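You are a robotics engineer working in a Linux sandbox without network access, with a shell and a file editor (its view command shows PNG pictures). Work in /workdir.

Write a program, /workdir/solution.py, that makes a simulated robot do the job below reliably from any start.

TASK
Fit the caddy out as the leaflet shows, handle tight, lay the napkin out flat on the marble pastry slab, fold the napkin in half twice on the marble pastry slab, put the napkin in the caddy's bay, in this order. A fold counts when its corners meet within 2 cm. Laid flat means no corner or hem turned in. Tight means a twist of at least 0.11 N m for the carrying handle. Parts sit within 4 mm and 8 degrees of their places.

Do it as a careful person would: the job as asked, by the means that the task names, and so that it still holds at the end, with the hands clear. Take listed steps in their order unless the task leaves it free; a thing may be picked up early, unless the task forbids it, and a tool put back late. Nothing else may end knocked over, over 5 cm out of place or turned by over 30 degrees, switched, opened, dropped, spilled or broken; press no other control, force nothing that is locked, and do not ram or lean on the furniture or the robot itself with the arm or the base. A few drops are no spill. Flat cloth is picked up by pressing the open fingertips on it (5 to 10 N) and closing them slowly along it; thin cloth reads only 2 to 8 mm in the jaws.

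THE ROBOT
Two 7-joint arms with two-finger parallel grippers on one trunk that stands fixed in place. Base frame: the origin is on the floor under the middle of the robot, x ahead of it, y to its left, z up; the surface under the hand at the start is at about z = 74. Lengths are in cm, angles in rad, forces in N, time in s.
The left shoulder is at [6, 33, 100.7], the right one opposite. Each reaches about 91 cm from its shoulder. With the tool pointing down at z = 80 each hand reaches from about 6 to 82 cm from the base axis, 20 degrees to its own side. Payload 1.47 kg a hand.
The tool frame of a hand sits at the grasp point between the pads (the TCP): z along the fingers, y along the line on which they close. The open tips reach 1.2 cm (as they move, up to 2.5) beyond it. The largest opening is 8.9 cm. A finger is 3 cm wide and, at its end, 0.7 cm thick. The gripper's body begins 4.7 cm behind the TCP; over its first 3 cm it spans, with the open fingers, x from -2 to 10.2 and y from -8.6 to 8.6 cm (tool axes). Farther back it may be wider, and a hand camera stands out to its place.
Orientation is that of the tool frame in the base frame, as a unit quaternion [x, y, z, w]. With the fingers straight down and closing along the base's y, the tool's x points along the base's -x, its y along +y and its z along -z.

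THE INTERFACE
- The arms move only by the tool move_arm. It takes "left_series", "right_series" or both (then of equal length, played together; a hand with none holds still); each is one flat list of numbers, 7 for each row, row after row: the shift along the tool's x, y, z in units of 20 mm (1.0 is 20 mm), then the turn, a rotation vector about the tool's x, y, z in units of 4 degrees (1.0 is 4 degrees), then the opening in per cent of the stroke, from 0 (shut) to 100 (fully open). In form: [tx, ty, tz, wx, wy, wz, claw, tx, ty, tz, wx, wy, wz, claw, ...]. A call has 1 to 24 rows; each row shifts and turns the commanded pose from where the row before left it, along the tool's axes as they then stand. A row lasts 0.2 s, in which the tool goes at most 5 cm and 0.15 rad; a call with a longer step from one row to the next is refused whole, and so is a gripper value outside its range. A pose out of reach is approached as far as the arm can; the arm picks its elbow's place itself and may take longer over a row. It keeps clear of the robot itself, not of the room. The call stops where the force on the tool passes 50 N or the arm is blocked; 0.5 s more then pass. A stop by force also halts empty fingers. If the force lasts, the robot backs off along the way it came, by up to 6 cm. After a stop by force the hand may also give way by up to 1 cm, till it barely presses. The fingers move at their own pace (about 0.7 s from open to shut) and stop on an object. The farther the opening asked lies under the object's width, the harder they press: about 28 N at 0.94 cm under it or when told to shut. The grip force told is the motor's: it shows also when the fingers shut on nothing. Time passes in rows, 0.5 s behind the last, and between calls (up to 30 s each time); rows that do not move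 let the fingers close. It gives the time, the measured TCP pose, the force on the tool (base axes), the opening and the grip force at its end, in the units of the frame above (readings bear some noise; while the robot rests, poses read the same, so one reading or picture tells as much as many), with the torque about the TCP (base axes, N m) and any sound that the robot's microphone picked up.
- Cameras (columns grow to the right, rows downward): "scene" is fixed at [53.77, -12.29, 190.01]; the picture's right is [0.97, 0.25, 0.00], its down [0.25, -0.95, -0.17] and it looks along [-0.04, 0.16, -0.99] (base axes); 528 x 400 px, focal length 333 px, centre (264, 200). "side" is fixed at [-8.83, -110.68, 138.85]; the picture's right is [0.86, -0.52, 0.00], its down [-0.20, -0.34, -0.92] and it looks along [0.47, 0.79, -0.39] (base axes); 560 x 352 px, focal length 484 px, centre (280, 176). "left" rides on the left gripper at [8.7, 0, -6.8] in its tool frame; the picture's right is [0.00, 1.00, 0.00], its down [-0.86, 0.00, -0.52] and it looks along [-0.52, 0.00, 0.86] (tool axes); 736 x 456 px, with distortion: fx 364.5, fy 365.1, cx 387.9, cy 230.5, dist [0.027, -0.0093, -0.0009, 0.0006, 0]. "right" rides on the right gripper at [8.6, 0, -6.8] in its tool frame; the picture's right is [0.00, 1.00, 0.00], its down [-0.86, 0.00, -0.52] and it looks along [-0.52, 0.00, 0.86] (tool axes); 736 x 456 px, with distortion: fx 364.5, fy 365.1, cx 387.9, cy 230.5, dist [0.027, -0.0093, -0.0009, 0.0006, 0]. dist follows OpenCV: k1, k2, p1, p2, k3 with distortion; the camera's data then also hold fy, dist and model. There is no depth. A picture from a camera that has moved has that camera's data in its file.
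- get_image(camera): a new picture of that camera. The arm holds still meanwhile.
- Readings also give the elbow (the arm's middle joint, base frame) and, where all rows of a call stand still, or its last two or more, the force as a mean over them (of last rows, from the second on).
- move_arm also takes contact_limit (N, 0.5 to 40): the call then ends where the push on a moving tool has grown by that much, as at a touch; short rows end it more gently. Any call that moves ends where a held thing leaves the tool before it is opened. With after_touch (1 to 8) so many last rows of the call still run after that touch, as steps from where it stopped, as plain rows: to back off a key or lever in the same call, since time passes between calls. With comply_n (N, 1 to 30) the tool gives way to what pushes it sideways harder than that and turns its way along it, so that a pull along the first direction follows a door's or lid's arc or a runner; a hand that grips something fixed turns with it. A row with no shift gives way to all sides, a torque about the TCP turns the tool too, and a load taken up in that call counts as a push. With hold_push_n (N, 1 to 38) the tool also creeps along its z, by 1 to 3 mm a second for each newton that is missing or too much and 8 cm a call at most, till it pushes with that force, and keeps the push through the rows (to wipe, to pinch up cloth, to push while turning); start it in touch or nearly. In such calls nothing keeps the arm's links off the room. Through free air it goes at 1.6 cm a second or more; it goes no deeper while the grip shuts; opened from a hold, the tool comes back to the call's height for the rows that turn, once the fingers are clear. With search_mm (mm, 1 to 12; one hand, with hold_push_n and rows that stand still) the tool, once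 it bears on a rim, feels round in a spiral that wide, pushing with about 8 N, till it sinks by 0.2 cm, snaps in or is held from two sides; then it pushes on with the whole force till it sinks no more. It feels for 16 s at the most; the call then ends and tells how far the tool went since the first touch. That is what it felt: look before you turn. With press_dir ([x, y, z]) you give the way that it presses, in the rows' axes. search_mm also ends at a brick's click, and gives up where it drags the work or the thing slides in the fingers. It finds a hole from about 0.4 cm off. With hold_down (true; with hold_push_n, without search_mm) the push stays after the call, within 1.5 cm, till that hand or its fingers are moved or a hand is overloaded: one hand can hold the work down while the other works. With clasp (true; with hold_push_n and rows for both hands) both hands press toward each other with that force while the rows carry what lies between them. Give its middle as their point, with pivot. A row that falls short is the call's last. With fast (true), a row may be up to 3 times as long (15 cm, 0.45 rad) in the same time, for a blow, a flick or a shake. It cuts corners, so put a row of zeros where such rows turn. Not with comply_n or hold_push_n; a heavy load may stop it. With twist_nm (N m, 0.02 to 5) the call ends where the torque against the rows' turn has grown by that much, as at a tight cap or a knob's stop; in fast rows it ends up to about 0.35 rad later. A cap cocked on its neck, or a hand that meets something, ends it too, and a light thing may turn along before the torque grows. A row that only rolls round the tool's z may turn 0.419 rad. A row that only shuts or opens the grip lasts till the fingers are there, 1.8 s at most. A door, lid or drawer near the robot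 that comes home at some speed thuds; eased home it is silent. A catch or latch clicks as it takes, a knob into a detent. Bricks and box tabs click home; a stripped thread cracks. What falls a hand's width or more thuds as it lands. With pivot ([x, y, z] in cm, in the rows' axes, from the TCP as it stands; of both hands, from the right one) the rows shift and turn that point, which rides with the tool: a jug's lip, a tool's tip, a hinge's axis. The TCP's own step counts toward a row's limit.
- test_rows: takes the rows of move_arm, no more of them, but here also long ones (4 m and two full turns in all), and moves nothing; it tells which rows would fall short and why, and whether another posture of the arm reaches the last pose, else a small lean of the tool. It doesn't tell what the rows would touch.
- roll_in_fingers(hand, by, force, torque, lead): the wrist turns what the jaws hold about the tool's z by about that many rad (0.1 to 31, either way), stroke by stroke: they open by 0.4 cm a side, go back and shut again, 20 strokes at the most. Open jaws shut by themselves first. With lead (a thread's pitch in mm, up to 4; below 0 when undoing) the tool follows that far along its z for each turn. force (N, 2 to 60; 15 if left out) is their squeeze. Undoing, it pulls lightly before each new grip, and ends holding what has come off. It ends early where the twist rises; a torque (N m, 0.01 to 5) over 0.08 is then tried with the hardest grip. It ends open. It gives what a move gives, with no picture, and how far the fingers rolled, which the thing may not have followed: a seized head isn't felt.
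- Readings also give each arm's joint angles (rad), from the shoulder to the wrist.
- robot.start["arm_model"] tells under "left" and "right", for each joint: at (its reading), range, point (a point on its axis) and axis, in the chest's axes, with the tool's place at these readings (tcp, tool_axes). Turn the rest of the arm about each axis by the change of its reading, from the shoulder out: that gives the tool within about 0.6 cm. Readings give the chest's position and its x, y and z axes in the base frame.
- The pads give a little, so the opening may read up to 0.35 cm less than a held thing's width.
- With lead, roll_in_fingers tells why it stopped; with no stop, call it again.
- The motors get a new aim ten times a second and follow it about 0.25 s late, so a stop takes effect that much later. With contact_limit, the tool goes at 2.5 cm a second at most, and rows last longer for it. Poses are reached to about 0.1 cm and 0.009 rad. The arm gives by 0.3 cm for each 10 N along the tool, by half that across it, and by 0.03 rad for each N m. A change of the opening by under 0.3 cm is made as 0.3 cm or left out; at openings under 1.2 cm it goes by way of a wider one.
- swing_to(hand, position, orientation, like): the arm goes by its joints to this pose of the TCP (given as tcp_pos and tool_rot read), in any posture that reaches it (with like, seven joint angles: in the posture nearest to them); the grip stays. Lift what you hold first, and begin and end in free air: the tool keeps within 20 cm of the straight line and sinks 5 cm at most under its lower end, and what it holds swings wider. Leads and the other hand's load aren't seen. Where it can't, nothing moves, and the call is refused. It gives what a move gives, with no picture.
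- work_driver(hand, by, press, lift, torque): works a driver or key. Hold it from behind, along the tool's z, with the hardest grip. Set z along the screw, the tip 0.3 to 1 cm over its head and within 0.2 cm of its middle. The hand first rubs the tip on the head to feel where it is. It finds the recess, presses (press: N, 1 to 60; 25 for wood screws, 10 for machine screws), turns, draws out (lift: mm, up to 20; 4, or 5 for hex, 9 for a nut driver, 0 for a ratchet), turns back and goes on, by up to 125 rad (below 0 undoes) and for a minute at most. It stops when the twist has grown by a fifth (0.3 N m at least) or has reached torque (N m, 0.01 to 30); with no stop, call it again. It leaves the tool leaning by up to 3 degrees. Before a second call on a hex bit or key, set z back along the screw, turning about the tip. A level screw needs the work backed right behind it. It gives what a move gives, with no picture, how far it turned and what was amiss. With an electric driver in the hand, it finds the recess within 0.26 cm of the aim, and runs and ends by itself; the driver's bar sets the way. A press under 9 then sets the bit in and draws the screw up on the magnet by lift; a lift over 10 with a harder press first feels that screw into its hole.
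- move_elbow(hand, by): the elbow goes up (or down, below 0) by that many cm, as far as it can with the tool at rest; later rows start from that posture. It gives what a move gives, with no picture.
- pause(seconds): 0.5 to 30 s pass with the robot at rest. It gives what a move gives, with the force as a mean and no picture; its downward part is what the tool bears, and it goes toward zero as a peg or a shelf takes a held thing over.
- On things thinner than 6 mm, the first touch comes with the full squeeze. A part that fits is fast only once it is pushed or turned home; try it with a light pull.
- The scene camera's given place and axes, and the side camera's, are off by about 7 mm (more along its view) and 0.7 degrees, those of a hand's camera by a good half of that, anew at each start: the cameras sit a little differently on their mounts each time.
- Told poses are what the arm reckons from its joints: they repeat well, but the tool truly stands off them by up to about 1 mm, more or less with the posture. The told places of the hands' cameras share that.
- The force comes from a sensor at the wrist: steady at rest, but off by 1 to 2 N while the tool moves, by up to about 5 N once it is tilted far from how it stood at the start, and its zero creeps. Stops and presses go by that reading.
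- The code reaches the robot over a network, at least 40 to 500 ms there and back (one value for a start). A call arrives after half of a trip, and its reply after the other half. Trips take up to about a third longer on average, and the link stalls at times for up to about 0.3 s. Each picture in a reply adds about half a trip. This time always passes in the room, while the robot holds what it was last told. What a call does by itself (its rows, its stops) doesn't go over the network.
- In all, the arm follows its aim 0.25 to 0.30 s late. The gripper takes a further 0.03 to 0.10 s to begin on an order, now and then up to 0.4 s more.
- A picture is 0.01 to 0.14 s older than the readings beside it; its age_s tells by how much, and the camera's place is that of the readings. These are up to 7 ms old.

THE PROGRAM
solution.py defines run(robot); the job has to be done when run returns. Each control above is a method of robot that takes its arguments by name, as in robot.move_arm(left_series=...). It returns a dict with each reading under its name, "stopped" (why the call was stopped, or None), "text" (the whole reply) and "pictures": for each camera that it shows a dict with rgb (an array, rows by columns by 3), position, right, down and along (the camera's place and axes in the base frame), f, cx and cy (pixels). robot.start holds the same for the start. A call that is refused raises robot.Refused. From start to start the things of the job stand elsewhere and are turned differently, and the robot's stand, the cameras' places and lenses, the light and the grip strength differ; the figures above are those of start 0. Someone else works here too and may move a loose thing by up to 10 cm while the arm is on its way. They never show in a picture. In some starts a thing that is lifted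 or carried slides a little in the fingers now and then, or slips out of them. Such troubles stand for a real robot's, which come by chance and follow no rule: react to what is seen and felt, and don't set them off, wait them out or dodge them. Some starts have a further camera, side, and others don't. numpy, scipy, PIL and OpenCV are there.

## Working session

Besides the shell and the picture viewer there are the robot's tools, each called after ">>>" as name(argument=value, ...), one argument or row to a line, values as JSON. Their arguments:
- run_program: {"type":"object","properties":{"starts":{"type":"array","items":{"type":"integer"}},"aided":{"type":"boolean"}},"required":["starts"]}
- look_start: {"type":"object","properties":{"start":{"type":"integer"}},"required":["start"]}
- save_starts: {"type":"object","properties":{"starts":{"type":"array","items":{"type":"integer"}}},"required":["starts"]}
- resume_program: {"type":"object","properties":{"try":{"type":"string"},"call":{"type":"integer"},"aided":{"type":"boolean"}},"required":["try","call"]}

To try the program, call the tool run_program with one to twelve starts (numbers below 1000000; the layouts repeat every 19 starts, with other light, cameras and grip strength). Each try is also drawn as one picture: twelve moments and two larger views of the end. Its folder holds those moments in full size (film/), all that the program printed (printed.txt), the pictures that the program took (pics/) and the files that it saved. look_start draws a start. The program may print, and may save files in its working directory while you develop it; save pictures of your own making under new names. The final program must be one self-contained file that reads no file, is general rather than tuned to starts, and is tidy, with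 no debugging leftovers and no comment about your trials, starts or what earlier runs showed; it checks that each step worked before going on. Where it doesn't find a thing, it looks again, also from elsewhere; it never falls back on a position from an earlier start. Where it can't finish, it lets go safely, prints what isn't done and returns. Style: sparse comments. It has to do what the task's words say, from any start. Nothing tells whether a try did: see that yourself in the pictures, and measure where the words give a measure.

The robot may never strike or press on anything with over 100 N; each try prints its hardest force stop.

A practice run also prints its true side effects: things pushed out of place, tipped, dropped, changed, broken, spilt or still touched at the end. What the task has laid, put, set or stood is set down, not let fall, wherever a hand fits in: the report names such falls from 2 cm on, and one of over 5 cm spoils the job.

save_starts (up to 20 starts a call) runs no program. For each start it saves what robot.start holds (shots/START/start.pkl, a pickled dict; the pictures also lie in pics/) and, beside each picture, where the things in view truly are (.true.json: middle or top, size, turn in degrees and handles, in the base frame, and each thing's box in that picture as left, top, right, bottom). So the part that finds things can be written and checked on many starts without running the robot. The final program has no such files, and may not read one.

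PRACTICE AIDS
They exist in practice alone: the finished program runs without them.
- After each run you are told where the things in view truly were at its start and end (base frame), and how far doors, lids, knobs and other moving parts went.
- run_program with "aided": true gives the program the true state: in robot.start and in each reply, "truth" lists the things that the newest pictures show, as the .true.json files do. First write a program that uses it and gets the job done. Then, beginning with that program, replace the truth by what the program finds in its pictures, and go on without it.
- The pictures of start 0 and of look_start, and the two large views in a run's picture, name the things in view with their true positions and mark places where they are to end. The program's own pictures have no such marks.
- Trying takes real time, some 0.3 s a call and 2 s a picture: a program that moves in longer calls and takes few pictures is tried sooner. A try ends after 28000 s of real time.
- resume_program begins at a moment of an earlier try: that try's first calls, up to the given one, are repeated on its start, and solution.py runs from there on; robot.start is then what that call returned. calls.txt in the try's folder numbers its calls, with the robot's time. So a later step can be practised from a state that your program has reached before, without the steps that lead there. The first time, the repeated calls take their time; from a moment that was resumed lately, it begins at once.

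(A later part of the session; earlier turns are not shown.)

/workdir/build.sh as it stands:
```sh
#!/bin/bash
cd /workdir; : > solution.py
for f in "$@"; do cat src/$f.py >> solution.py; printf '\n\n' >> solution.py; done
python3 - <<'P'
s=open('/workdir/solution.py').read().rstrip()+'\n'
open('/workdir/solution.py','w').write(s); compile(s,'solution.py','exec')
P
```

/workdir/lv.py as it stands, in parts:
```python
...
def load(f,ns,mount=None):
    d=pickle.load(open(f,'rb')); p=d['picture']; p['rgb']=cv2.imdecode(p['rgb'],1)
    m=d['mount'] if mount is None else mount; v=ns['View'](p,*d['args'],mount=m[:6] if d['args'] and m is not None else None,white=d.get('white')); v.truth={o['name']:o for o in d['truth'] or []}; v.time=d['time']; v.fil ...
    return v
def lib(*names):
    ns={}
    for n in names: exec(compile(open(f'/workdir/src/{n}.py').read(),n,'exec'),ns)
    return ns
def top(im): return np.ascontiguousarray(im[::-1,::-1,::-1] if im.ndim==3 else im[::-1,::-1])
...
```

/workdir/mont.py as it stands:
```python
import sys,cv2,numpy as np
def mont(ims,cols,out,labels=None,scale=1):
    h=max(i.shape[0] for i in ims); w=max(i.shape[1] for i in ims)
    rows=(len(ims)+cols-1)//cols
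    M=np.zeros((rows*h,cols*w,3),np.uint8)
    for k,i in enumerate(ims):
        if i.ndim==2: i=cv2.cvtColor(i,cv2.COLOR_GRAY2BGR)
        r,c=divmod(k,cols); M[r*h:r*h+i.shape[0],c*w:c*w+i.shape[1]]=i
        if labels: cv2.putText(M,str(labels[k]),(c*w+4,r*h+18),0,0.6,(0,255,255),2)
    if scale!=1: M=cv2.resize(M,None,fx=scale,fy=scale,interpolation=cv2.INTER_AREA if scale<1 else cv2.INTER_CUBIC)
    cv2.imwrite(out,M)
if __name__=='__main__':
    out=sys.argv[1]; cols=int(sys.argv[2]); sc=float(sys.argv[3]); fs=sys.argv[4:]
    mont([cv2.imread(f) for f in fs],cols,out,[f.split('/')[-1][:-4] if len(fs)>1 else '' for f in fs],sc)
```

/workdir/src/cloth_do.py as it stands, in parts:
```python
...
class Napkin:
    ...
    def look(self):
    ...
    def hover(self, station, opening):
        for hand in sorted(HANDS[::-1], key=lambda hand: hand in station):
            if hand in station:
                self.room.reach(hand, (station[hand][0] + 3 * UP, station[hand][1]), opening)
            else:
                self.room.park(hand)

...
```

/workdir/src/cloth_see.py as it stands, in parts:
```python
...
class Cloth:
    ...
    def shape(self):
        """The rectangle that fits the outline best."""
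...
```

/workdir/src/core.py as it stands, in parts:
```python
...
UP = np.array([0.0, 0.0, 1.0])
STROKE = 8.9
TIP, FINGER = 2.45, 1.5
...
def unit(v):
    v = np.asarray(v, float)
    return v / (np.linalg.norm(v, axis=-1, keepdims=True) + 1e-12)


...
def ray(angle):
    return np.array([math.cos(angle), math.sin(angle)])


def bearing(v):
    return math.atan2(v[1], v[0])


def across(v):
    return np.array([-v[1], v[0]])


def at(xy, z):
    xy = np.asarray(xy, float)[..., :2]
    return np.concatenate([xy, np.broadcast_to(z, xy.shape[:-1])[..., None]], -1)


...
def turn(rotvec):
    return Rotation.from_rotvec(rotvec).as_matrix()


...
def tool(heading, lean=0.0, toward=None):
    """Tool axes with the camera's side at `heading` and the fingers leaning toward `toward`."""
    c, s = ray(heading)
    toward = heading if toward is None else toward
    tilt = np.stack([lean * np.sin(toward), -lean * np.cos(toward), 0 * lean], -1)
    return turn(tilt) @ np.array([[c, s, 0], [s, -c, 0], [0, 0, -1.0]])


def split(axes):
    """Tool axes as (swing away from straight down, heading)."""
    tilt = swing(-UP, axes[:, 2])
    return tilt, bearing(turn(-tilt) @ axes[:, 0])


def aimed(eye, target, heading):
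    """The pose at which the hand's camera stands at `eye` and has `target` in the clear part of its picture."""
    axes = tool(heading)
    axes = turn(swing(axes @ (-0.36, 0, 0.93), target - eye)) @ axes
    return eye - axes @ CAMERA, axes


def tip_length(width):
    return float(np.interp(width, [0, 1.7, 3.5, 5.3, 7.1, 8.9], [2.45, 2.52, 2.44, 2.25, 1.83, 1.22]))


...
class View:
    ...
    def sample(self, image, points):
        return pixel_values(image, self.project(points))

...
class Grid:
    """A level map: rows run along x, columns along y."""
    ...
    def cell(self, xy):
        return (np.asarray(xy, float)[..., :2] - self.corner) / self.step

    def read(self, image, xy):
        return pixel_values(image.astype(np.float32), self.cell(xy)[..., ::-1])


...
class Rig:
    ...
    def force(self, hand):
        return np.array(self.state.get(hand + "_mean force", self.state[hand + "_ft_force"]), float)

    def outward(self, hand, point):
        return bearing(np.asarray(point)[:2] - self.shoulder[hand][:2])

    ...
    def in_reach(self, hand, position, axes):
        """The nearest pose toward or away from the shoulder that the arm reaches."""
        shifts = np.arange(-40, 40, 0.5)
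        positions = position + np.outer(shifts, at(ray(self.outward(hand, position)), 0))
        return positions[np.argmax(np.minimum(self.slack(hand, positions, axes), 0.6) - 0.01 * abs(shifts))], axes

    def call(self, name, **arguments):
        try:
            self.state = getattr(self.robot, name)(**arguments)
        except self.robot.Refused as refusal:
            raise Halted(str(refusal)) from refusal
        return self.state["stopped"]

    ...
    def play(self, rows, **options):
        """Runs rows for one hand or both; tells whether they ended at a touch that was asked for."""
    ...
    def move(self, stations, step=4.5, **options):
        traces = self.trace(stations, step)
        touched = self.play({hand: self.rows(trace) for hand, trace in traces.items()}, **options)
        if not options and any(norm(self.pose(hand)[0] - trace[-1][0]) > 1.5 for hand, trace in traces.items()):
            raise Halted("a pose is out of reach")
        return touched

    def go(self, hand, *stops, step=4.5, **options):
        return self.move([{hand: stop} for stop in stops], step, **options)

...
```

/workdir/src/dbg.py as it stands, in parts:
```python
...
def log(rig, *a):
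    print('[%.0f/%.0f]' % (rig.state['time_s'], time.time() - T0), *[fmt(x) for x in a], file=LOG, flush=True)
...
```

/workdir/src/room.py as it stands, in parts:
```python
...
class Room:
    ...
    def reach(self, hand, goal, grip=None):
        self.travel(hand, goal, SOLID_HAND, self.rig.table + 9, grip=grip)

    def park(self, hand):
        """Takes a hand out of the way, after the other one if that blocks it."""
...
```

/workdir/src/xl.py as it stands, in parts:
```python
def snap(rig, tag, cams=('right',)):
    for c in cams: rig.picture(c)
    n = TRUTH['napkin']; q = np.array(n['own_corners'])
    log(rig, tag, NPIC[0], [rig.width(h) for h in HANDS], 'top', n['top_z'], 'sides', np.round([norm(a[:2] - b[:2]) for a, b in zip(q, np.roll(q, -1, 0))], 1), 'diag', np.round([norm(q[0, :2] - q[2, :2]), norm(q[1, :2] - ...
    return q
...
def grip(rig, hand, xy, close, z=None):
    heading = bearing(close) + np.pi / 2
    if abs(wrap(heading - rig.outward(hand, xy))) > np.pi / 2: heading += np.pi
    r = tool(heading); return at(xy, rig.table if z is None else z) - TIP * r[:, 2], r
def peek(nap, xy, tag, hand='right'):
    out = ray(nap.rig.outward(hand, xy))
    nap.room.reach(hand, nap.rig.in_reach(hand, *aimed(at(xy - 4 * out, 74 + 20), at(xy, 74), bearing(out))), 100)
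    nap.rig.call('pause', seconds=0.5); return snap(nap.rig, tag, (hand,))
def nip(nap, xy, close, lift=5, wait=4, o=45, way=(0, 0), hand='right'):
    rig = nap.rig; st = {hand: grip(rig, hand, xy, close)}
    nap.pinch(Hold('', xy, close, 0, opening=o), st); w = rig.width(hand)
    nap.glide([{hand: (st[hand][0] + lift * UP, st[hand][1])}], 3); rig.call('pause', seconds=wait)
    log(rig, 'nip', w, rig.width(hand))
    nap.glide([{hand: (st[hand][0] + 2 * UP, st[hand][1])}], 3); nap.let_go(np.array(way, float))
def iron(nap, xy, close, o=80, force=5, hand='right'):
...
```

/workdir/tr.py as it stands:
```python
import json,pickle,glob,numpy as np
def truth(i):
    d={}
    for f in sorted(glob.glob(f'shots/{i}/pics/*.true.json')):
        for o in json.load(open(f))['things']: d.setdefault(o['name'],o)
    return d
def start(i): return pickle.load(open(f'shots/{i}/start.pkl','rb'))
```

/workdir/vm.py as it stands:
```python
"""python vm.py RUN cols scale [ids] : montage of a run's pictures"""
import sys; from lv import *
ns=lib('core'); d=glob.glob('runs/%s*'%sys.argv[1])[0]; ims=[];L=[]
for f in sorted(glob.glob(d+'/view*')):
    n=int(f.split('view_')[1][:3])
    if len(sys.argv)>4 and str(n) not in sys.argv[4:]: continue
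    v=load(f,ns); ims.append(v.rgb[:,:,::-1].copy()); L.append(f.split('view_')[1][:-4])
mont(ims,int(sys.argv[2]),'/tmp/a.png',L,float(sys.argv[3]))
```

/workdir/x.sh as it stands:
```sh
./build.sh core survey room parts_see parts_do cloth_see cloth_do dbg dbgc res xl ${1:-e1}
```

```bash
cd /workdir; cat runs/047_start57/log.txt; python vm.py 047 3 0.8
```

```text
[491/3] start 1 [8.88, 8.88] top 75.4 sides [32.6, 33.0, 32.0, 32.6] diag [46.9, 45.2] z [0.1, 0.1, 0.1, 1.2]
[491/3] [[63.8, -36.7], [31.2, -36.1], [31.1, -3.1], [63.1, -4.1]]
[496/10] a before 2 [8.88, 8.88] top 75.4 sides [32.6, 33.0, 32.0, 32.6] diag [46.9, 45.2] z [0.1, 0.1, 0.1, 1.2]
[513/51] nip 0.2 0.2
[522/68] a tip pinched 3 [8.88, 8.88] top 75.2 sides [32.2, 32.7, 31.7, 32.7] diag [46.9, 44.6] z [0.1, 0.1, 0.1, 1.2]
[536/93] iron [0.15, -0.1, 3.54] [35.18, -32.2, 75.37]
[542/101] a ironed 4 [8.88, 8.88] top 75.2 sides [32.3, 32.6, 31.9, 32.7] diag [46.9, 44.7] z [0.1, 0.1, 0.1, 1.2]
[542/103] now 5 [8.88, 8.88] top 75.2 sides [32.3, 32.6, 31.9, 32.7] diag [46.9, 44.7] z [0.1, 0.1, 0.1, 1.2]
[547/106]   ! right hand out of reach, approached as far as the arm can: row 8 (row 8: joint 7 at its end (1 is at the shoulder); short by 0.5 cm and 0.017 rad)
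Traceback (most recent call last):
  File "solution.py", line 2130, in run
    try: main(*begin(robot))
         ~~~~^^^^^^^^^^^^^^^
  File "solution.py", line 2164, in main
    nip(nap, b - 3.5 * out, across(out), way=out); peek(nap, b, 'b diagonal ridge')
    ~~~^^^^^^^^^^^^^^^^^^^^^^^^^^^^^^^^^^^^^^^^^^
  File "solution.py", line 2142, in nip
    nap.pinch(Hold('', xy, close, 0, opening=o), st); w = rig.width(hand)
    ~~~~~~~~~^^^^^^^^^^^^^^^^^^^^^^^^^^^^^^^^^^^^^^^
  File "solution.py", line 1871, in pinch
    self.hover(station, hold.opening)
    ~~~~~~~~~~^^^^^^^^^^^^^^^^^^^^^^^
  File "solution.py", line 1864, in hover
    self.room.reach(hand, (station[hand][0] + 3 * UP, station[hand][1]), opening)
    ~~~~~~~~~~~~~~~^^^^^^^^^^^^^^^^^^^^^^^^^^^^^^^^^^^^^^^^^^^^^^^^^^^^^^^^^^^^^^
  File "solution.py", line 684, in reach
    self.travel(hand, goal, SOLID_HAND, self.rig.table + 9, grip=grip)
    ~~~~~~~~~~~^^^^^^^^^^^^^^^^^^^^^^^^^^^^^^^^^^^^^^^^^^^^^^^^^^^^^^^
  File "solution.py", line 681, in travel
    rig.go(hand, *max(ways, key=lambda way: way[0])[1])
    ~~~~~~^^^^^^^^^^^^^^^^^^^^^^^^^^^^^^^^^^^^^^^^^^^^^
  File "solution.py", line 418, in go
    return self.move([{hand: stop} for stop in stops], step, **options)
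           ~~~~~~~~~^^^^^^^^^^^^^^^^^^^^^^^^^^^^^^^^^^^^^^^^^^^^^^^^^^^
  File "solution.py", line 414, in move
    raise Halted("a pose is out of reach")
<run_path>.Halted: a pose is out of reach
```

View /tmp/a.png

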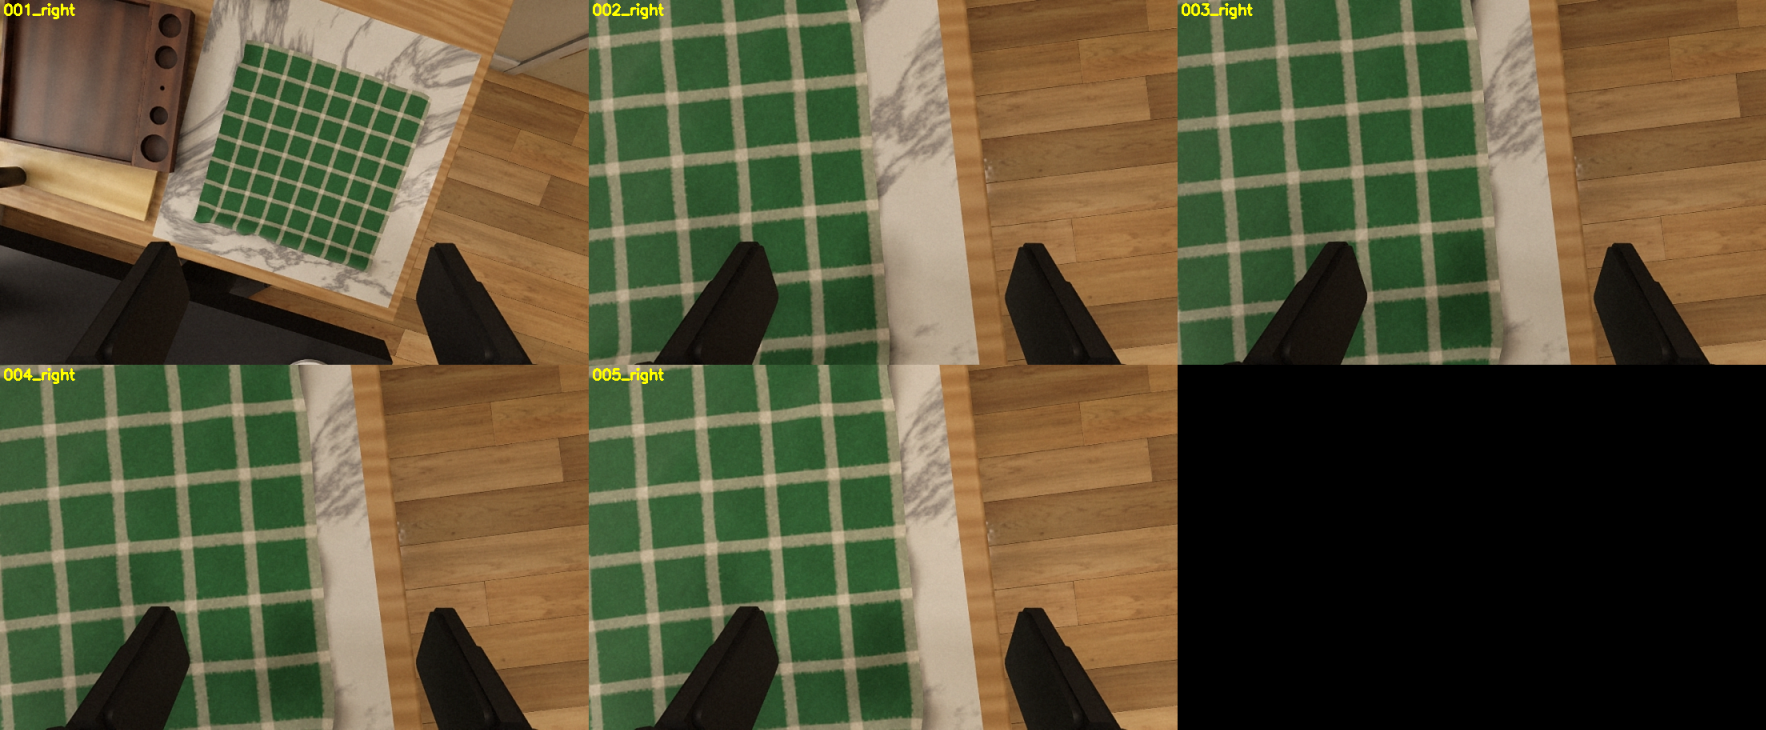

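```bash
cd /workdir; python - <<'E'
s=open('src/xl.py').read()
s=s.replace("""    out = ray(nap.rig.outward(hand, xy))
    nap.room.reach(hand, nap.rig.in_reach(hand, *aimed(at(xy - 4 * out, 74 + 20), at(xy, 74), bearing(out))), 100)""","""    out = ray(nap.rig.outward(hand, xy))
    pose = nap.rig.in_reach(hand, at(xy - 3 * out, 74 + 12), tool(bearing(out), 0.1))
    nap.room.reach(hand, pose, 100)""")
open('src/xl.py','w').write(s)
E
cat > src/e1.py <<'E'
def main(rig, nap):
    for i, depth, wait in ((0, 3.0, 15), (1, 3.0, 15), (2, 3.0, 2)):
        q = snap(rig, 'now')[:, :2]; a = q[i]; out = unit(a - q.mean(0))
        nip(nap, a - depth * out, out, wait=wait, way=out); q = peek(nap, a, f'{i} tip pinched')[:, :2]
        rig.call('pause', seconds=10); q = snap(rig, 'later')[:, :2]
        a = q[i - 2] + 46.0 * out
        iron(nap, a - 5.5 * out, out, 100); peek(nap, a, 'ironed')
        nap.room.park('right')
E
./x.sh e1
```

```text
(no output)
```

>>> resume_program(
  try="013_start57",
  call=178,
  aided=true,
)

```text
start 57: the program ran to its end; ended at 693 s after 75 calls; force stops 0; side effects: none; picture: runs/048_start57/film.png
truly, at the start (base frame, cm): table caddy middle [49.7, 17.4, 75.9], turned -173.0 degrees; salt shaker middle [47.1, 45.4, 78.3], turned 26.0 degrees; pepper shaker middle [29.7, 27.0, 78.3], turned -6.0 degrees; toothpick holder middle [54.3, 36.6, 78.1], turned -55.0 degrees; mustard pot middle [40.3, 42.1, 77.1], turned 21.0 degrees; mustard pot lid middle [48.0, 36.5, 76.3], turned -90.0 degrees; carrying handle middle [54.0, 42.7, 81.1], turned -90.0 degrees; napkin middle [59.7, -26.4, 75.8], its own corners [[60.0, -35.2, 74.1], [51.9, -27.5, 74.2], [65.6, -15.0, 74.1], [74.9, -27.7, 74.1]],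 31% lying open; marble pastry slab top [49.5, -19.5, 74.0], turned 90.0 degrees; caddy's bay top [49.3, 20.3, 75.6], turned -173.0 degrees; small maple board middle [43.5, 25.5, 74.5], turned -90.0 degrees; handle block middle [54.0, 42.7, 75.8], turned -90.0 degrees; caddy leaflet middle [80.1, 14.1, 87.3], turned -89.0 degrees
truly, at the end (base frame, cm): table caddy middle [49.7, 17.4, 75.9], turned -173.0 degrees; salt shaker middle [47.1, 45.4, 78.3], turned 26.0 degrees; pepper shaker middle [29.7, 27.0, 78.3], turned -6.0 degrees; toothpick holder middle [54.3, 36.6, 78.1], turned -55.0 degrees; mustard pot middle [40.3, 42.1, 77.1], turned 21.0 degrees; mustard pot lid middle [48.0, 36.5, 76.3], turned -90.0 degrees; carrying handle middle [54.0, 42.7, 81.1], turned -90.0 degrees; napkin middle [45.7, -21.9, 74.1], its own corners [[61.2, -39.6, 74.1], [28.6, -37.5, 74.1], [29.9, -4.4, 74.1], [62.2, -7.2, 75.2]], 98% lying open; marble pastry slab top [49.5, -19.5, 74.0], turned 90.0 degrees; caddy's bay top [49.4, 20.3, 75.6], turned -173.0 degrees; handle block middle [54.0, 42.7, 75.8], turned -90.0 degrees; small maple board middle [43.5, 25.5, 74.5], turned -90.0 degrees
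```

```bash
cd /workdir; cat runs/048_start57/log.txt; python vm.py 048 3 0.8 2 4 6 8 10 12
```

```text
[491/3] now 1 [8.88, 8.88] top 75.4 sides [32.6, 33.0, 32.0, 32.6] diag [46.9, 45.2] z [0.1, 0.1, 0.1, 1.2]
[523/64] nip 0.2 0.2
[532/79] 0 tip pinched 2 [8.88, 8.88] top 75.3 sides [31.0, 33.0, 32.2, 32.1] diag [45.8, 44.9] z [0.1, 0.1, 0.1, 1.2]
[543/89] later 3 [8.88, 8.88] top 75.3 sides [31.0, 33.0, 32.2, 32.1] diag [45.8, 44.9] z [0.1, 0.1, 0.1, 1.2]
[555/110] iron [0.02, -0.18, 3.2] [60.9, -32.95, 75.35]
[561/118] ironed 4 [8.88, 8.88] top 75.2 sides [32.5, 33.0, 31.8, 32.8] diag [47.1, 44.8] z [0.1, 0.1, 0.1, 1.2]
[564/122] now 5 [8.88, 8.88] top 75.2 sides [32.5, 33.0, 31.8, 32.8] diag [47.1, 44.8] z [0.1, 0.1, 0.1, 1.2]
[592/175] nip 0.2 0.2
[600/191] 1 tip pinched 6 [8.88, 8.88] top 75.2 sides [32.1, 32.8, 32.1, 32.8] diag [47.2, 44.6] z [0.1, 0.1, 0.1, 1.2]
[611/200] later 7 [8.88, 8.88] top 75.2 sides [32.1, 32.8, 32.1, 32.8] diag [47.2, 44.6] z [0.1, 0.1, 0.1, 1.2]
[624/226] iron [0.24, 0.0, 3.51] [34.74, -34.88, 75.32]
[630/233] ironed 8 [8.88, 8.84] top 75.2 sides [32.8, 33.4, 32.3, 32.8] diag [47.2, 45.7] z [0.1, 0.1, 0.1, 1.2]
[632/237] now 9 [8.88, 8.84] top 75.2 sides [32.8, 33.4, 32.3, 32.8] diag [47.2, 45.7] z [0.1, 0.1, 0.1, 1.2]
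[652/268] nip 0.0 0.0
[660/277] 2 tip pinched 10 [8.88, 8.88] top 75.2 sides [32.7, 32.1, 31.3, 32.5] diag [45.7, 45.2] z [0.1, 0.1, 0.1, 1.2]
[671/285] later 11 [8.88, 8.88] top 75.2 sides [32.7, 32.1, 31.3, 32.5] diag [45.7, 45.2] z [0.1, 0.1, 0.1, 1.2]
[684/306] iron [0.15, -0.51, 3.56] [34.62, -9.47, 75.37]
[689/312] ironed 12 [8.88, 8.88] top 75.2 sides [32.7, 33.1, 32.4, 32.4] diag [47.1, 45.2] z [0.1, 0.1, 0.1, 1.2]
```

View /tmp/a.png

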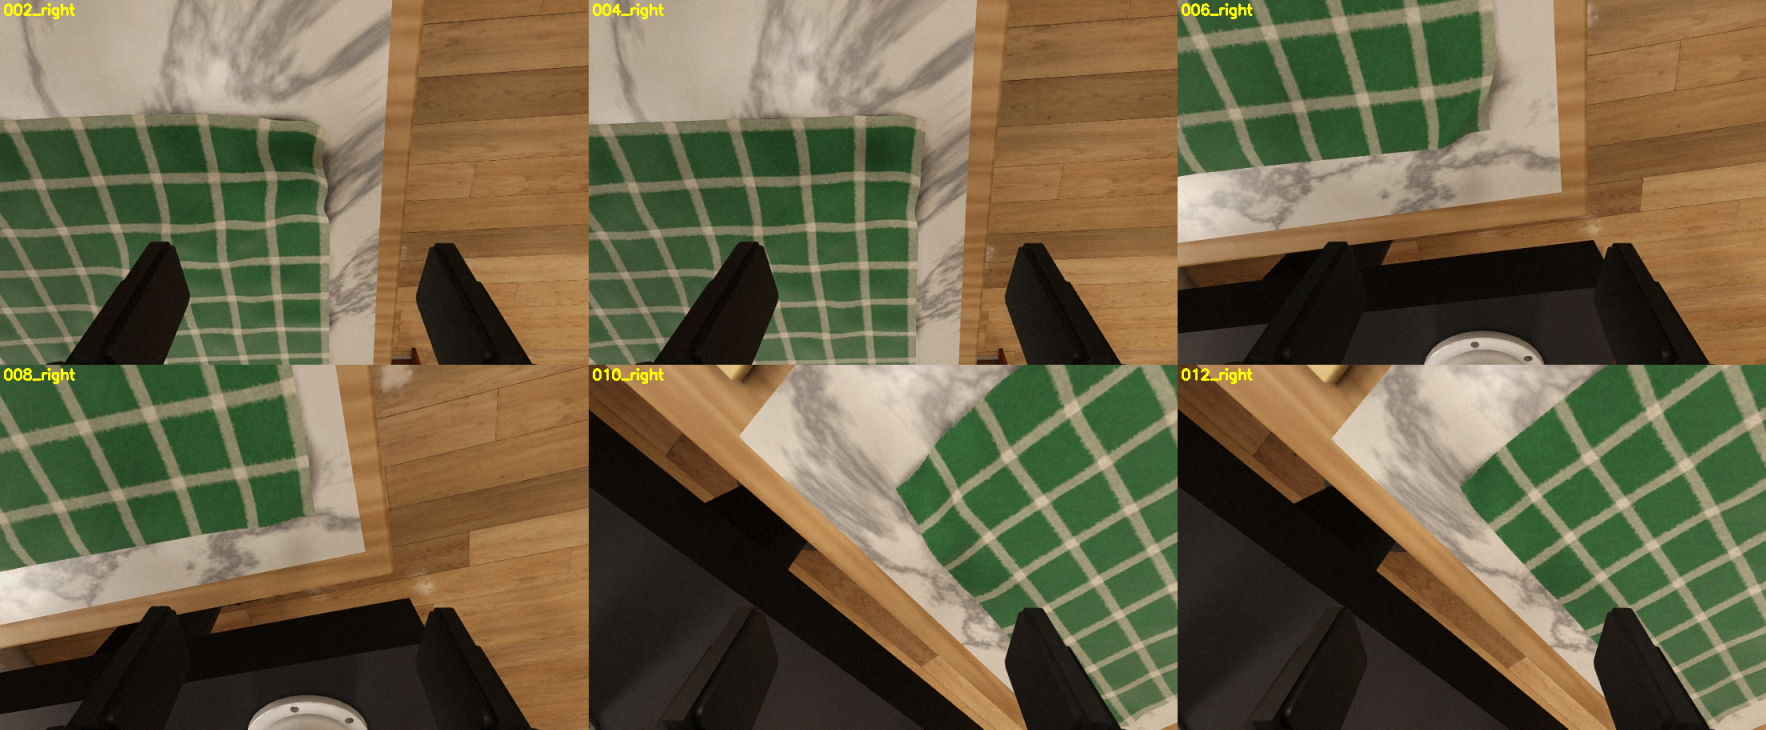

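```bash
cd /workdir; cat > src/e1.py <<'E'
def main(rig, nap):
    q = snap(rig, 'now')[:, :2]; a = q[3]; out = unit(a - q.mean(0)); peek(nap, a, 'before')
    a = q[1] + 46.3 * out
    iron(nap, a - 4.9 * out, out, 100); peek(nap, a, 'ironed')
    rig.call('pause', seconds=10); snap(rig, 'later')
    iron(nap, a - 3.0 * out, out, 100); peek(nap, a, 'ironed over the tip')
    st = grip(rig, 'right', a - 0.6 * out, out); nap.hover({'right': st}, 0)
    rig.move([{'right': (st[0] - 0.1 * UP, st[1])}], step=1.0, contact_limit=4)
    rig.play({'right': [[0] * 7] * 24}, hold_push_n=10); rig.call('pause', seconds=15); log(rig, rig.force('right'))
    rig.go('right', (st[0] + 5 * UP, None)); peek(nap, a, 'pressed')
    nip(nap, a - 9 * out, out, lift=8, wait=2, way=out); peek(nap, a, 'lifted')
E
./x.sh e1; grep -n "get_image" runs/044_start66/calls.txt | tail -22 | cut -c1-100
```

```text
25:25 40.4 s get_image
32:32 54.7 s get_image
47:47 93.9 s get_image
64:64 143.6 s get_image
79:79 183.2 s get_image
97:97 232.6 s get_image
100:100 236.7 s get_image
120:120 288.3 s get_image
123:123 292.4 s get_image
145:145 347.0 s get_image
148:148 351.1 s get_image
168:168 402.3 s get_image
171:171 406.5 s get_image
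189:189 450.8 s get_image
192:192 454.8 s get_image
211:211 505.5 s get_image
228:228 552.9 s get_image
246:246 602.4 s get_image
261:261 642.9 s get_image
279:279 694.2 s get_image
298:298 738.7 s get_image
315:315 784.8 s get_image
```

>>> resume_program(
  try="013_start57",
  call=178,
  aided=true,
)

```text
start 57: the program ran to its end; ended at 610 s after 43 calls; force stops 0; side effects: none; picture: runs/049_start57/film.png
truly, at the start (base frame, cm): table caddy middle [49.7, 17.4, 75.9], turned -173.0 degrees; salt shaker middle [47.1, 45.4, 78.3], turned 26.0 degrees; pepper shaker middle [29.7, 27.0, 78.3], turned -6.0 degrees; toothpick holder middle [54.3, 36.6, 78.1], turned -55.0 degrees; mustard pot middle [40.3, 42.1, 77.1], turned 21.0 degrees; mustard pot lid middle [48.0, 36.5, 76.3], turned -90.0 degrees; carrying handle middle [54.0, 42.7, 81.1], turned -90.0 degrees; napkin middle [59.7, -26.4, 75.8], its own corners [[60.0, -35.2, 74.1], [51.9, -27.5, 74.2], [65.6, -15.0, 74.1], [74.9, -27.7, 74.1]], 31% lying open; marble pastry slab top [49.5, -19.5, 74.0], turned 90.0 degrees; caddy's bay top [49.3, 20.3, 75.6], turned -173.0 degrees; small maple board middle [43.5, 25.5, 74.5], turned -90.0 degrees; handle block middle [54.0, 42.7, 75.8], turned -90.0 degrees; caddy leaflet middle [80.1, 14.1, 87.3], turned -89.0 degrees
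truly, at the end (base frame, cm): table caddy middle [49.7, 17.4, 75.9], turned -173.0 degrees; salt shaker middle [47.1, 45.4, 78.3], turned 26.0 degrees; pepper shaker middle [29.7, 27.0, 78.3], turned -6.0 degrees; toothpick holder middle [54.3, 36.6, 78.1], turned -55.0 degrees; mustard pot middle [40.3, 42.1, 77.1], turned 21.0 degrees; mustard pot lid middle [48.0, 36.5, 76.3], turned -90.0 degrees; carrying handle middle [54.0, 42.7, 81.1], turned -90.0 degrees; napkin middle [49.4, -17.5, 74.4], its own corners [[66.0, -33.6, 74.1], [33.0, -33.3, 74.1], [34.5, 0.1, 74.1], [58.9, -6.4, 74.5]], 87% lying open; marble pastry slab top [49.5, -19.5, 74.0], turned 90.0 degrees; caddy's bay top [49.4, 20.3, 75.6], turned -173.0 degrees; caddy leaflet middle [80.1, 14.1, 87.3], turned -89.0 degrees; handle block middle [54.0, 42.7, 75.8], turned -90.0 degrees; small maple board middle [43.5, 25.5, 74.5], turned -90.0 degrees
```

```bash
cd /workdir; cat runs/049_start57/log.txt; python vm.py 049 3 0.8 2 3 5 6 7
```

```text
[491/3] now 1 [8.88, 8.88] top 75.4 sides [32.6, 33.0, 32.0, 32.6] diag [46.9, 45.2] z [0.1, 0.1, 0.1, 1.2]
[496/9] before 2 [8.88, 8.88] top 75.4 sides [32.6, 33.0, 32.0, 32.6] diag [46.9, 45.2] z [0.1, 0.1, 0.1, 1.2]
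[510/34] iron [0.01, -0.23, 3.59] [60.4, -6.66, 75.32]
[516/42] ironed 3 [8.88, 8.88] top 75.4 sides [32.6, 33.0, 32.6, 33.0] diag [46.9, 45.9] z [0.1, 0.1, 0.1, 0.6]
[527/51] later 4 [8.88, 8.88] top 75.4 sides [32.6, 33.0, 32.6, 33.0] diag [46.9, 45.9] z [0.1, 0.1, 0.1, 0.6]
[542/74] iron [0.15, -0.05, 3.61] [61.82, -5.27, 75.28]
[548/82] ironed over the tip 5 [8.88, 8.88] top 75.4 sides [32.6, 33.0, 31.4, 33.0] diag [46.9, 45.0] z [0.1, 0.1, 0.1, 0.7]
[575/133] [-2.37, -1.15, 8.64]
[580/142] pressed 6 [8.88, 8.88] top 75.4 sides [32.6, 33.0, 31.4, 33.0] diag [46.9, 45.0] z [0.1, 0.1, 0.1, 0.7]
[600/193] nip 0.2 0.2
[610/214] lifted 7 [8.88, 8.88] top 77.7 sides [33.0, 33.4, 25.3, 28.1] diag [46.1, 37.3] z [0.1, 0.1, 0.1, 0.5]
```

View /tmp/a.png

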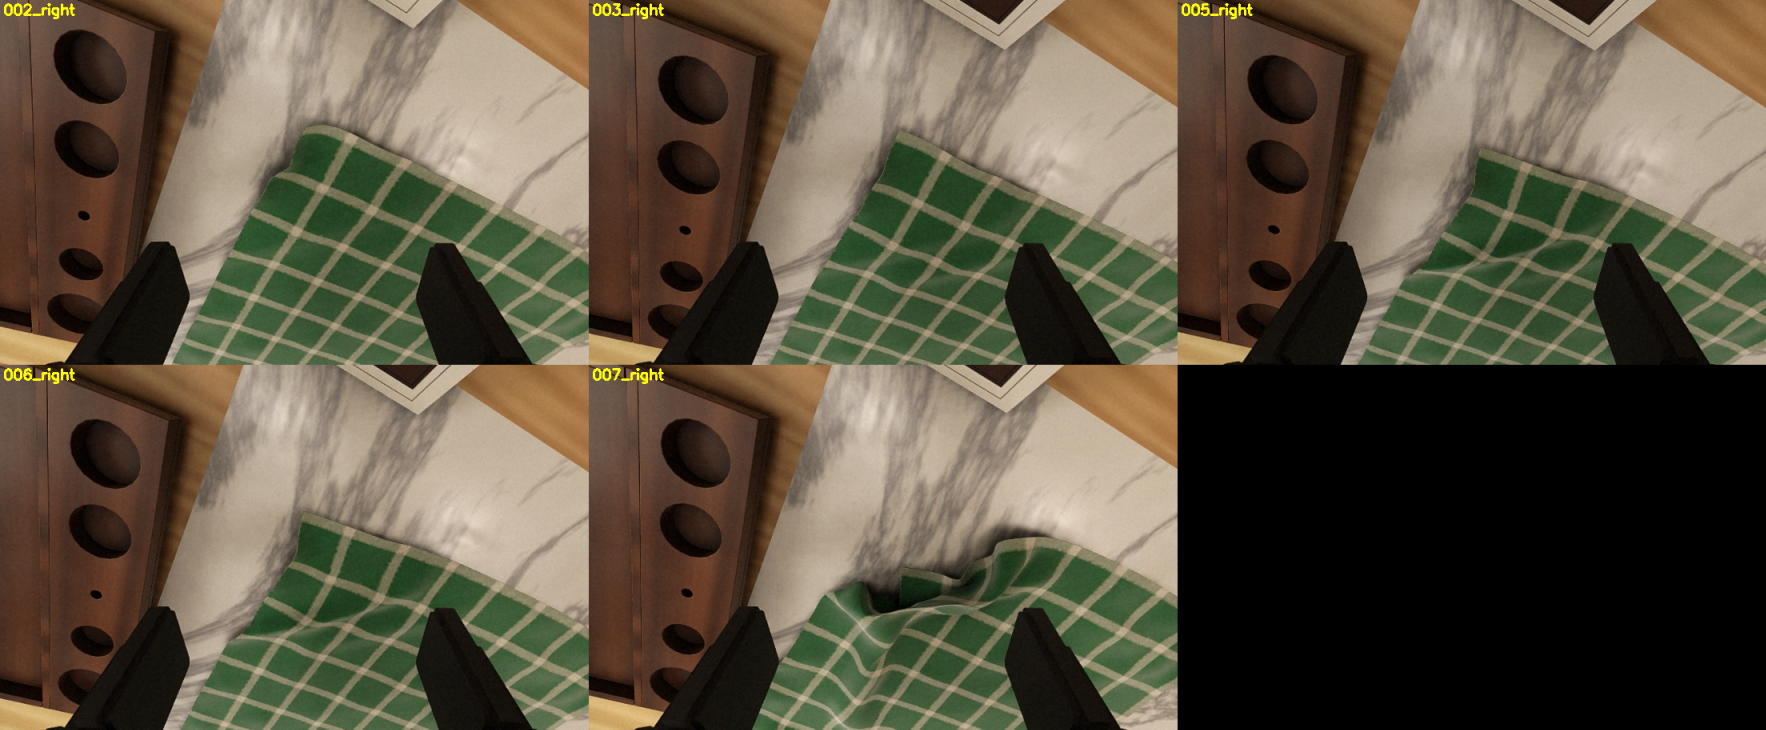

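```bash
cd /workdir
cat > c13.py <<'E'
# raw crops: c13.py RUN COLS start:k ...
from lv import *
ns=lib('core'); globals().update(ns)
run=sys.argv[1]; N=int(sys.argv[2]); ims=[];lab=[]; W=1800//N; H=float(os.environ.get('CROP',21))
for a in sys.argv[3:]:
    s,ks=a.split(':')
    for k in ks.split(','):
        v=load(glob.glob(f'runs/{run}_start{s}/view_{int(k):03d}_*.pkl')[0],ns); n=v.truth['napkin']; q=np.array(n['own_corners'])
        g=Grid(n['centre'],H,2*H/W,74.2); im=np.ascontiguousarray(v.sample(v.rgb,g.points))
        im=top(im)
        for i,p in enumerate(q):
            c=g.cell(p); c=(int(im.shape[1]-1-c[1]),int(im.shape[0]-1-c[0])); cv2.circle(im,c,2,(0,0,255),-1); cv2.putText(im,'%d:%.1f'%(i,p[2]-74),(c[0]-18,c[1]-6),0,0.45,(255,0,0),1)
        ims.append(im[:W,:W]); lab.append(f"{s}#{k} {n['lies_open']} top{n['top_z']-74:.1f}")
mont(ims,N,'/tmp/a.png',lab)
E
python c13.py 044 4 66:25,27 71:22,25 61:17,19 57:21,22 72:17 59:25 60:19 67:22; grep -h -B6 -E "LOOK (25|22|17|21|19) " runs/044_start{66,71,61,57,72,59}/log.txt | grep "LAY hem.*sense -1" | cut -c1-110
```

```text
[505/1268] LAY hem [24.09, -27.89] 178 28.6 sense -1 ['right', 'left'] to [-2.49, 16.0] 90 lean [0.12, 0.0] [0
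[434/1436] LAY hem [54.59, -20.57] 3 27.44 sense -1 ['left', 'right'] to [-16.0, -2.47] 180 lean [0.0, 0.0] [0
[279/681] LAY hem [64.01, -31.05] -1 27.73 sense -1 ['left', 'right'] to [-19.0, 0.44] -180 lean [0.36, 0.0] [
[354/837] LAY hem [63.27, -29.44] 0 28.6 sense -1 ['left', 'right'] to [-19.0, 0.44] -180 lean [0.24, 0.0] [0.
[313/984] LAY hem [59.96, -17.58] 0 28.47 sense -1 ['left', 'right'] to [-19.0, -2.5] -180 lean [0.0, 0.0] [0.
[454/1240] LAY hem [43.02, -33.39] -88 28.26 sense -1 ['right', 'left'] to [-5.5, 18.0] 90 lean [0.0, 0.12] [0
[502/1362] LAY hem [44.0, -29.77] -90 28.48 sense -1 ['right', 'left'] to [-5.5, 18.0] 90 lean [0.0, 0.12] [0.
[257/744] LAY hem [59.43, -35.08] -140 25.53 sense -1 ['right', 'left'] to [-4.53, 16.0] 90 lean [0.0, 0.12] [
[554/1457] LAY hem [45.93, -7.26] 93 28.3 sense -1 ['right', 'left'] to [-4.51, -13.0] -90 lean [0.0, 0.36] [0
[689/1768] LAY hem [26.09, -20.86] -178 27.4 sense -1 ['right', 'left'] to [16.0, -1.51] 0 lean [0.0, 0.0] [0.
```

View /tmp/a.png

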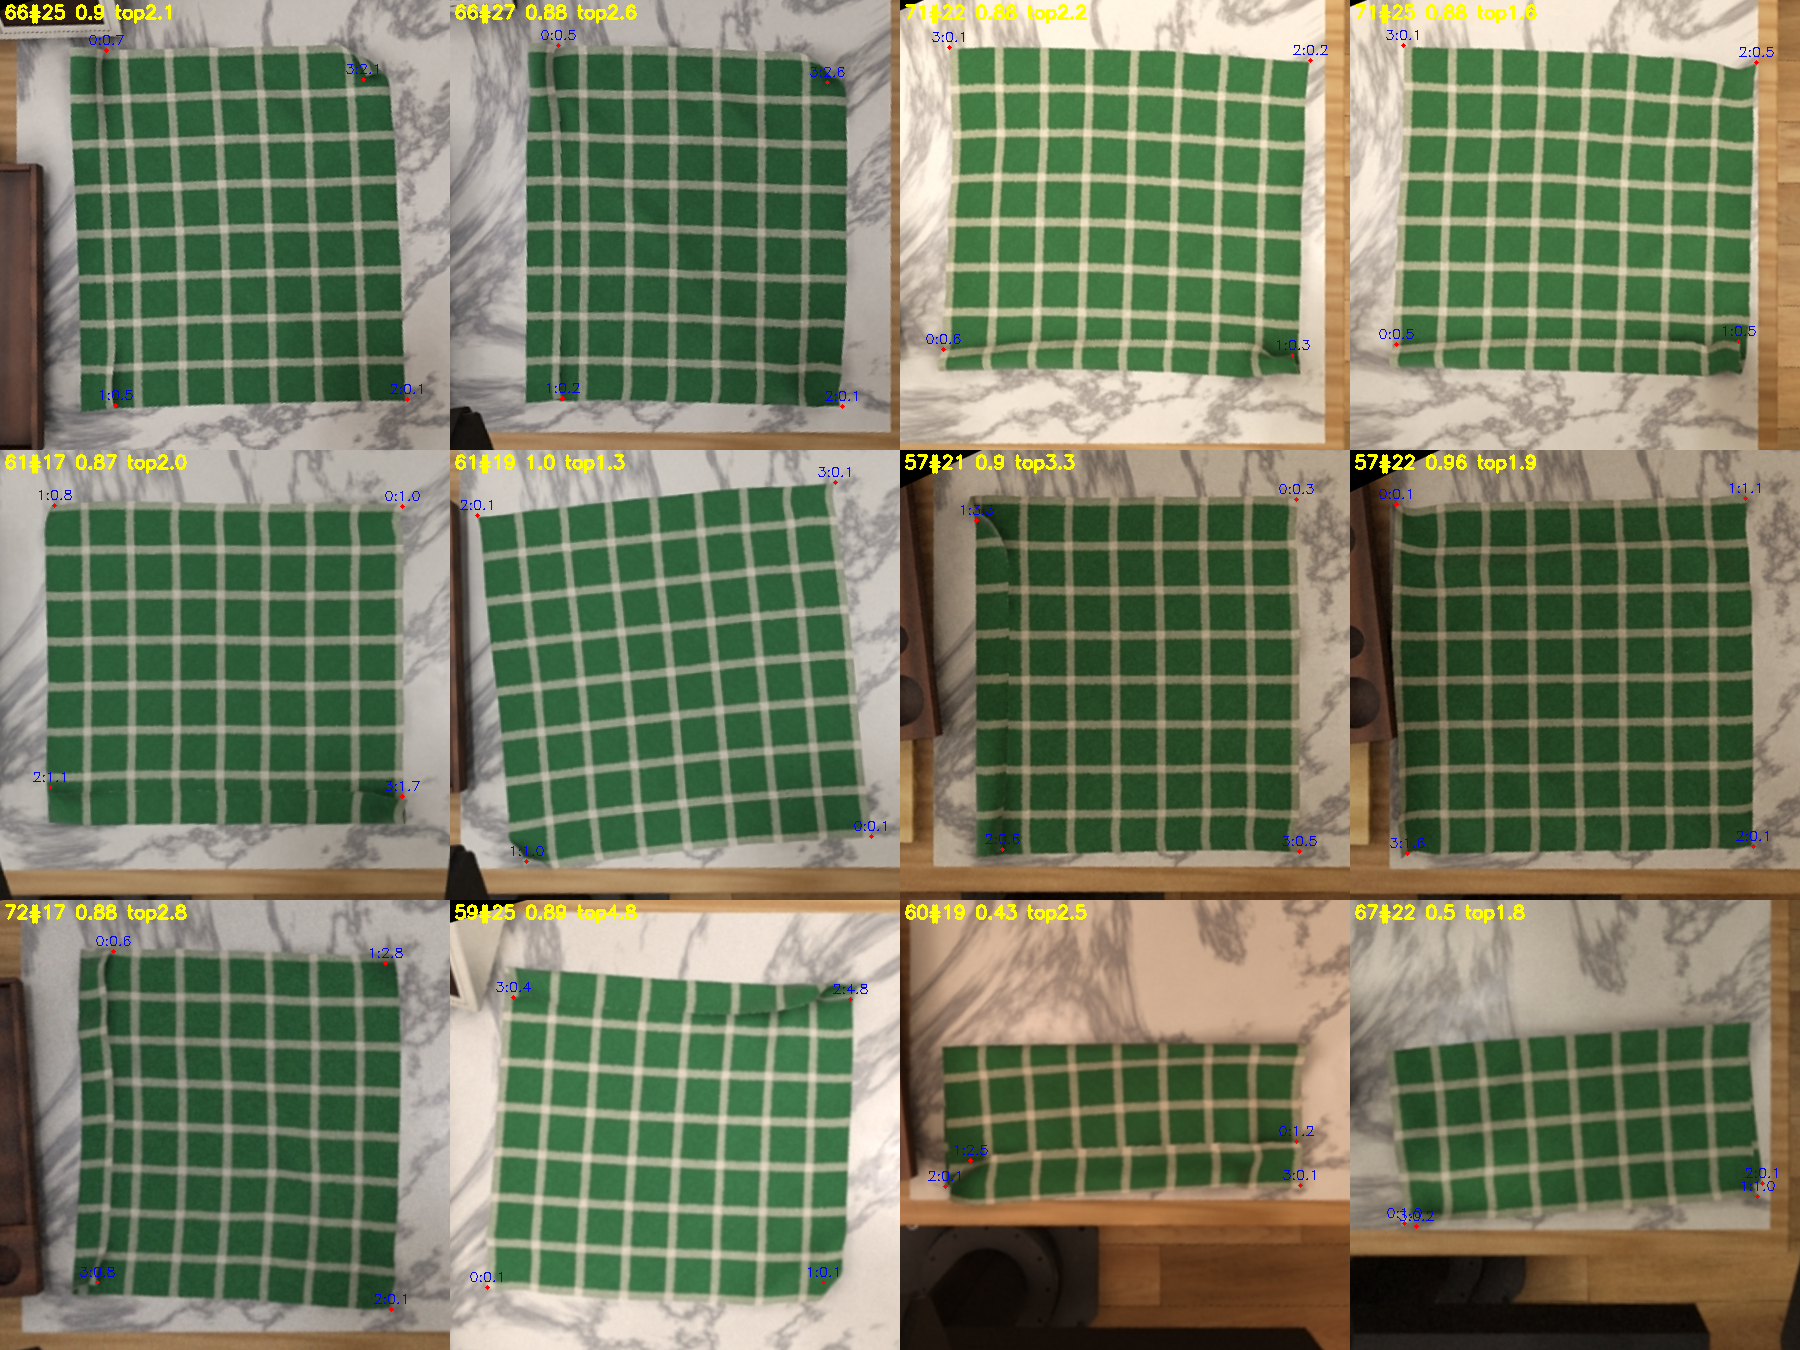

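```bash
cd /workdir; cat >> src/xl.py <<'E'
def stroke(nap, xy, out, o=95, force=5, tilt=0.01, hand='right', shots=False):
    rig = nap.rig; p, r = grip(rig, hand, xy, out); r = turn(tilt * at(across(out), 0) * -1) @ r; p = at(xy, rig.table) - TIP * r[:, 2]
    nap.hover({hand: (p + UP, r)}, 0)
    rig.move([{hand: (p - 0.1 * UP, r)}], step=1.0, contact_limit=3)
    grips = np.linspace(0, o, 17); w = grips / 100 * STROKE; sign = np.sign(r[:2, 1] @ out)
    rows = [[0, sign * (b - a) / 4, (tip_length(a) - tip_length(b)) / 2, 0, 0, 0, g] for a, b, g in zip(w, w[1:], grips[1:])]
    with suppress(Slipped): rig.play({hand: [[0] * 7] * 2}, hold_push_n=force)
    for part in ([rows[:5], rows[5:9], rows[9:]] if shots else [rows]):
        with suppress(Slipped): rig.play({hand: part}, hold_push_n=force)
        log(rig, 'stroke', rig.force(hand), rig.state[hand + '_wrist_torque'], (r[:, 1] * sign)[2])
        if shots: snap(rig, 'mid', (hand,))
    rig.go(hand, (rig.pose(hand)[0] + 5 * UP, None))
E
cat > src/e1.py <<'E'
def main(rig, nap):
    q = snap(rig, 'now')[:, :2]
    u = unit(q[0] - q[1]); v = across(u) * np.sign(across(u) @ (q[2] - q[1])); a = q[2] + 33 * u; out = unit(u + v)
    peek(nap, a, 'before')
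    stroke(nap, a - 6.8 * out, out, 85, shots=True); peek(nap, a, 'corner stroked')
    q = snap(rig, 'now')[:, :2]; e = (q[0] + q[1]) / 2
    stroke(nap, e + 1.8 * v, -v, 95, shots=True); peek(nap, e, 'hem stroked')
    nap.look()
E
python mkres.py 044 66 | cut -c1-300; ./x.sh e1
```

```text
{'right': [-0.045442483960804345, 0.07772334732247059, -0.4230037777860378, 0.005550744664168726, -0.0023249515034340766, -0.00019159894473649662]} 73.99592222222222
```

>>> resume_program(
  try="044_start66",
  call=228,
  aided=true,
)

```text
start 66: the program ran to its end; ended at 609 s after 37 calls; force stops 0; side effects: none; picture: runs/050_start66/film.png
truly, at the start (base frame, cm): table caddy middle [35.1, 9.3, 75.9], turned 0.0 degrees; salt shaker middle [25.7, 36.2, 78.3], turned -76.0 degrees; pepper shaker middle [42.1, 40.8, 78.3], turned 6.0 degrees; toothpick holder middle [34.5, 30.5, 78.1], turned 94.0 degrees; mustard pot middle [35.6, 40.7, 77.1], turned -106.0 degrees; mustard pot lid middle [45.7, 31.7, 76.3], turned 170.0 degrees; carrying handle middle [47.3, 38.5, 81.1], turned -92.0 degrees; napkin middle [63.8, -27.5, 76.0], its own corners [[59.7, -34.3, 74.1], [55.5, -25.1, 74.1], [72.1, -19.6, 74.1], [77.9, -32.3, 74.1]], 27% lying open; marble pastry slab top [44.5, -24.5, 74.0], turned 90.0 degrees; caddy's bay top [35.2, 6.4, 75.6], turned 0.0 degrees; small maple board middle [36.3, 21.6, 74.5], turned -92.0 degrees; handle block middle [47.3, 38.5, 75.8], turned -92.0 degrees; caddy leaflet middle [69.4, 9.3, 87.3], turned -88.0 degrees
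truly, at the end (base frame, cm): table caddy middle [34.8, 11.1, 75.9], turned 3.0 degrees; salt shaker middle [25.7, 36.2, 78.3], turned -76.0 degrees; pepper shaker middle [42.0, 40.8, 78.3], turned 6.0 degrees; toothpick holder middle [34.4, 30.5, 78.1], turned 94.0 degrees; mustard pot middle [35.6, 40.7, 77.1], turned -106.0 degrees; mustard pot lid middle [45.7, 31.7, 76.3], turned 170.0 degrees; carrying handle middle [47.3, 38.5, 81.1], turned -92.0 degrees; napkin middle [42.8, -20.8, 74.1], its own corners [[58.7, -3.1, 74.2], [25.9, -4.8, 74.9], [26.4, -38.2, 74.1], [59.5, -36.3, 75.9]], 100% lying open; marble pastry slab top [44.5, -24.5, 74.0], turned 90.0 degrees; caddy's bay top [34.9, 8.2, 75.6], turned 3.0 degrees; handle block middle [47.3, 38.5, 75.8], turned -92.0 degrees; small maple board middle [36.3, 21.6, 74.5], turned -92.0 degrees
```

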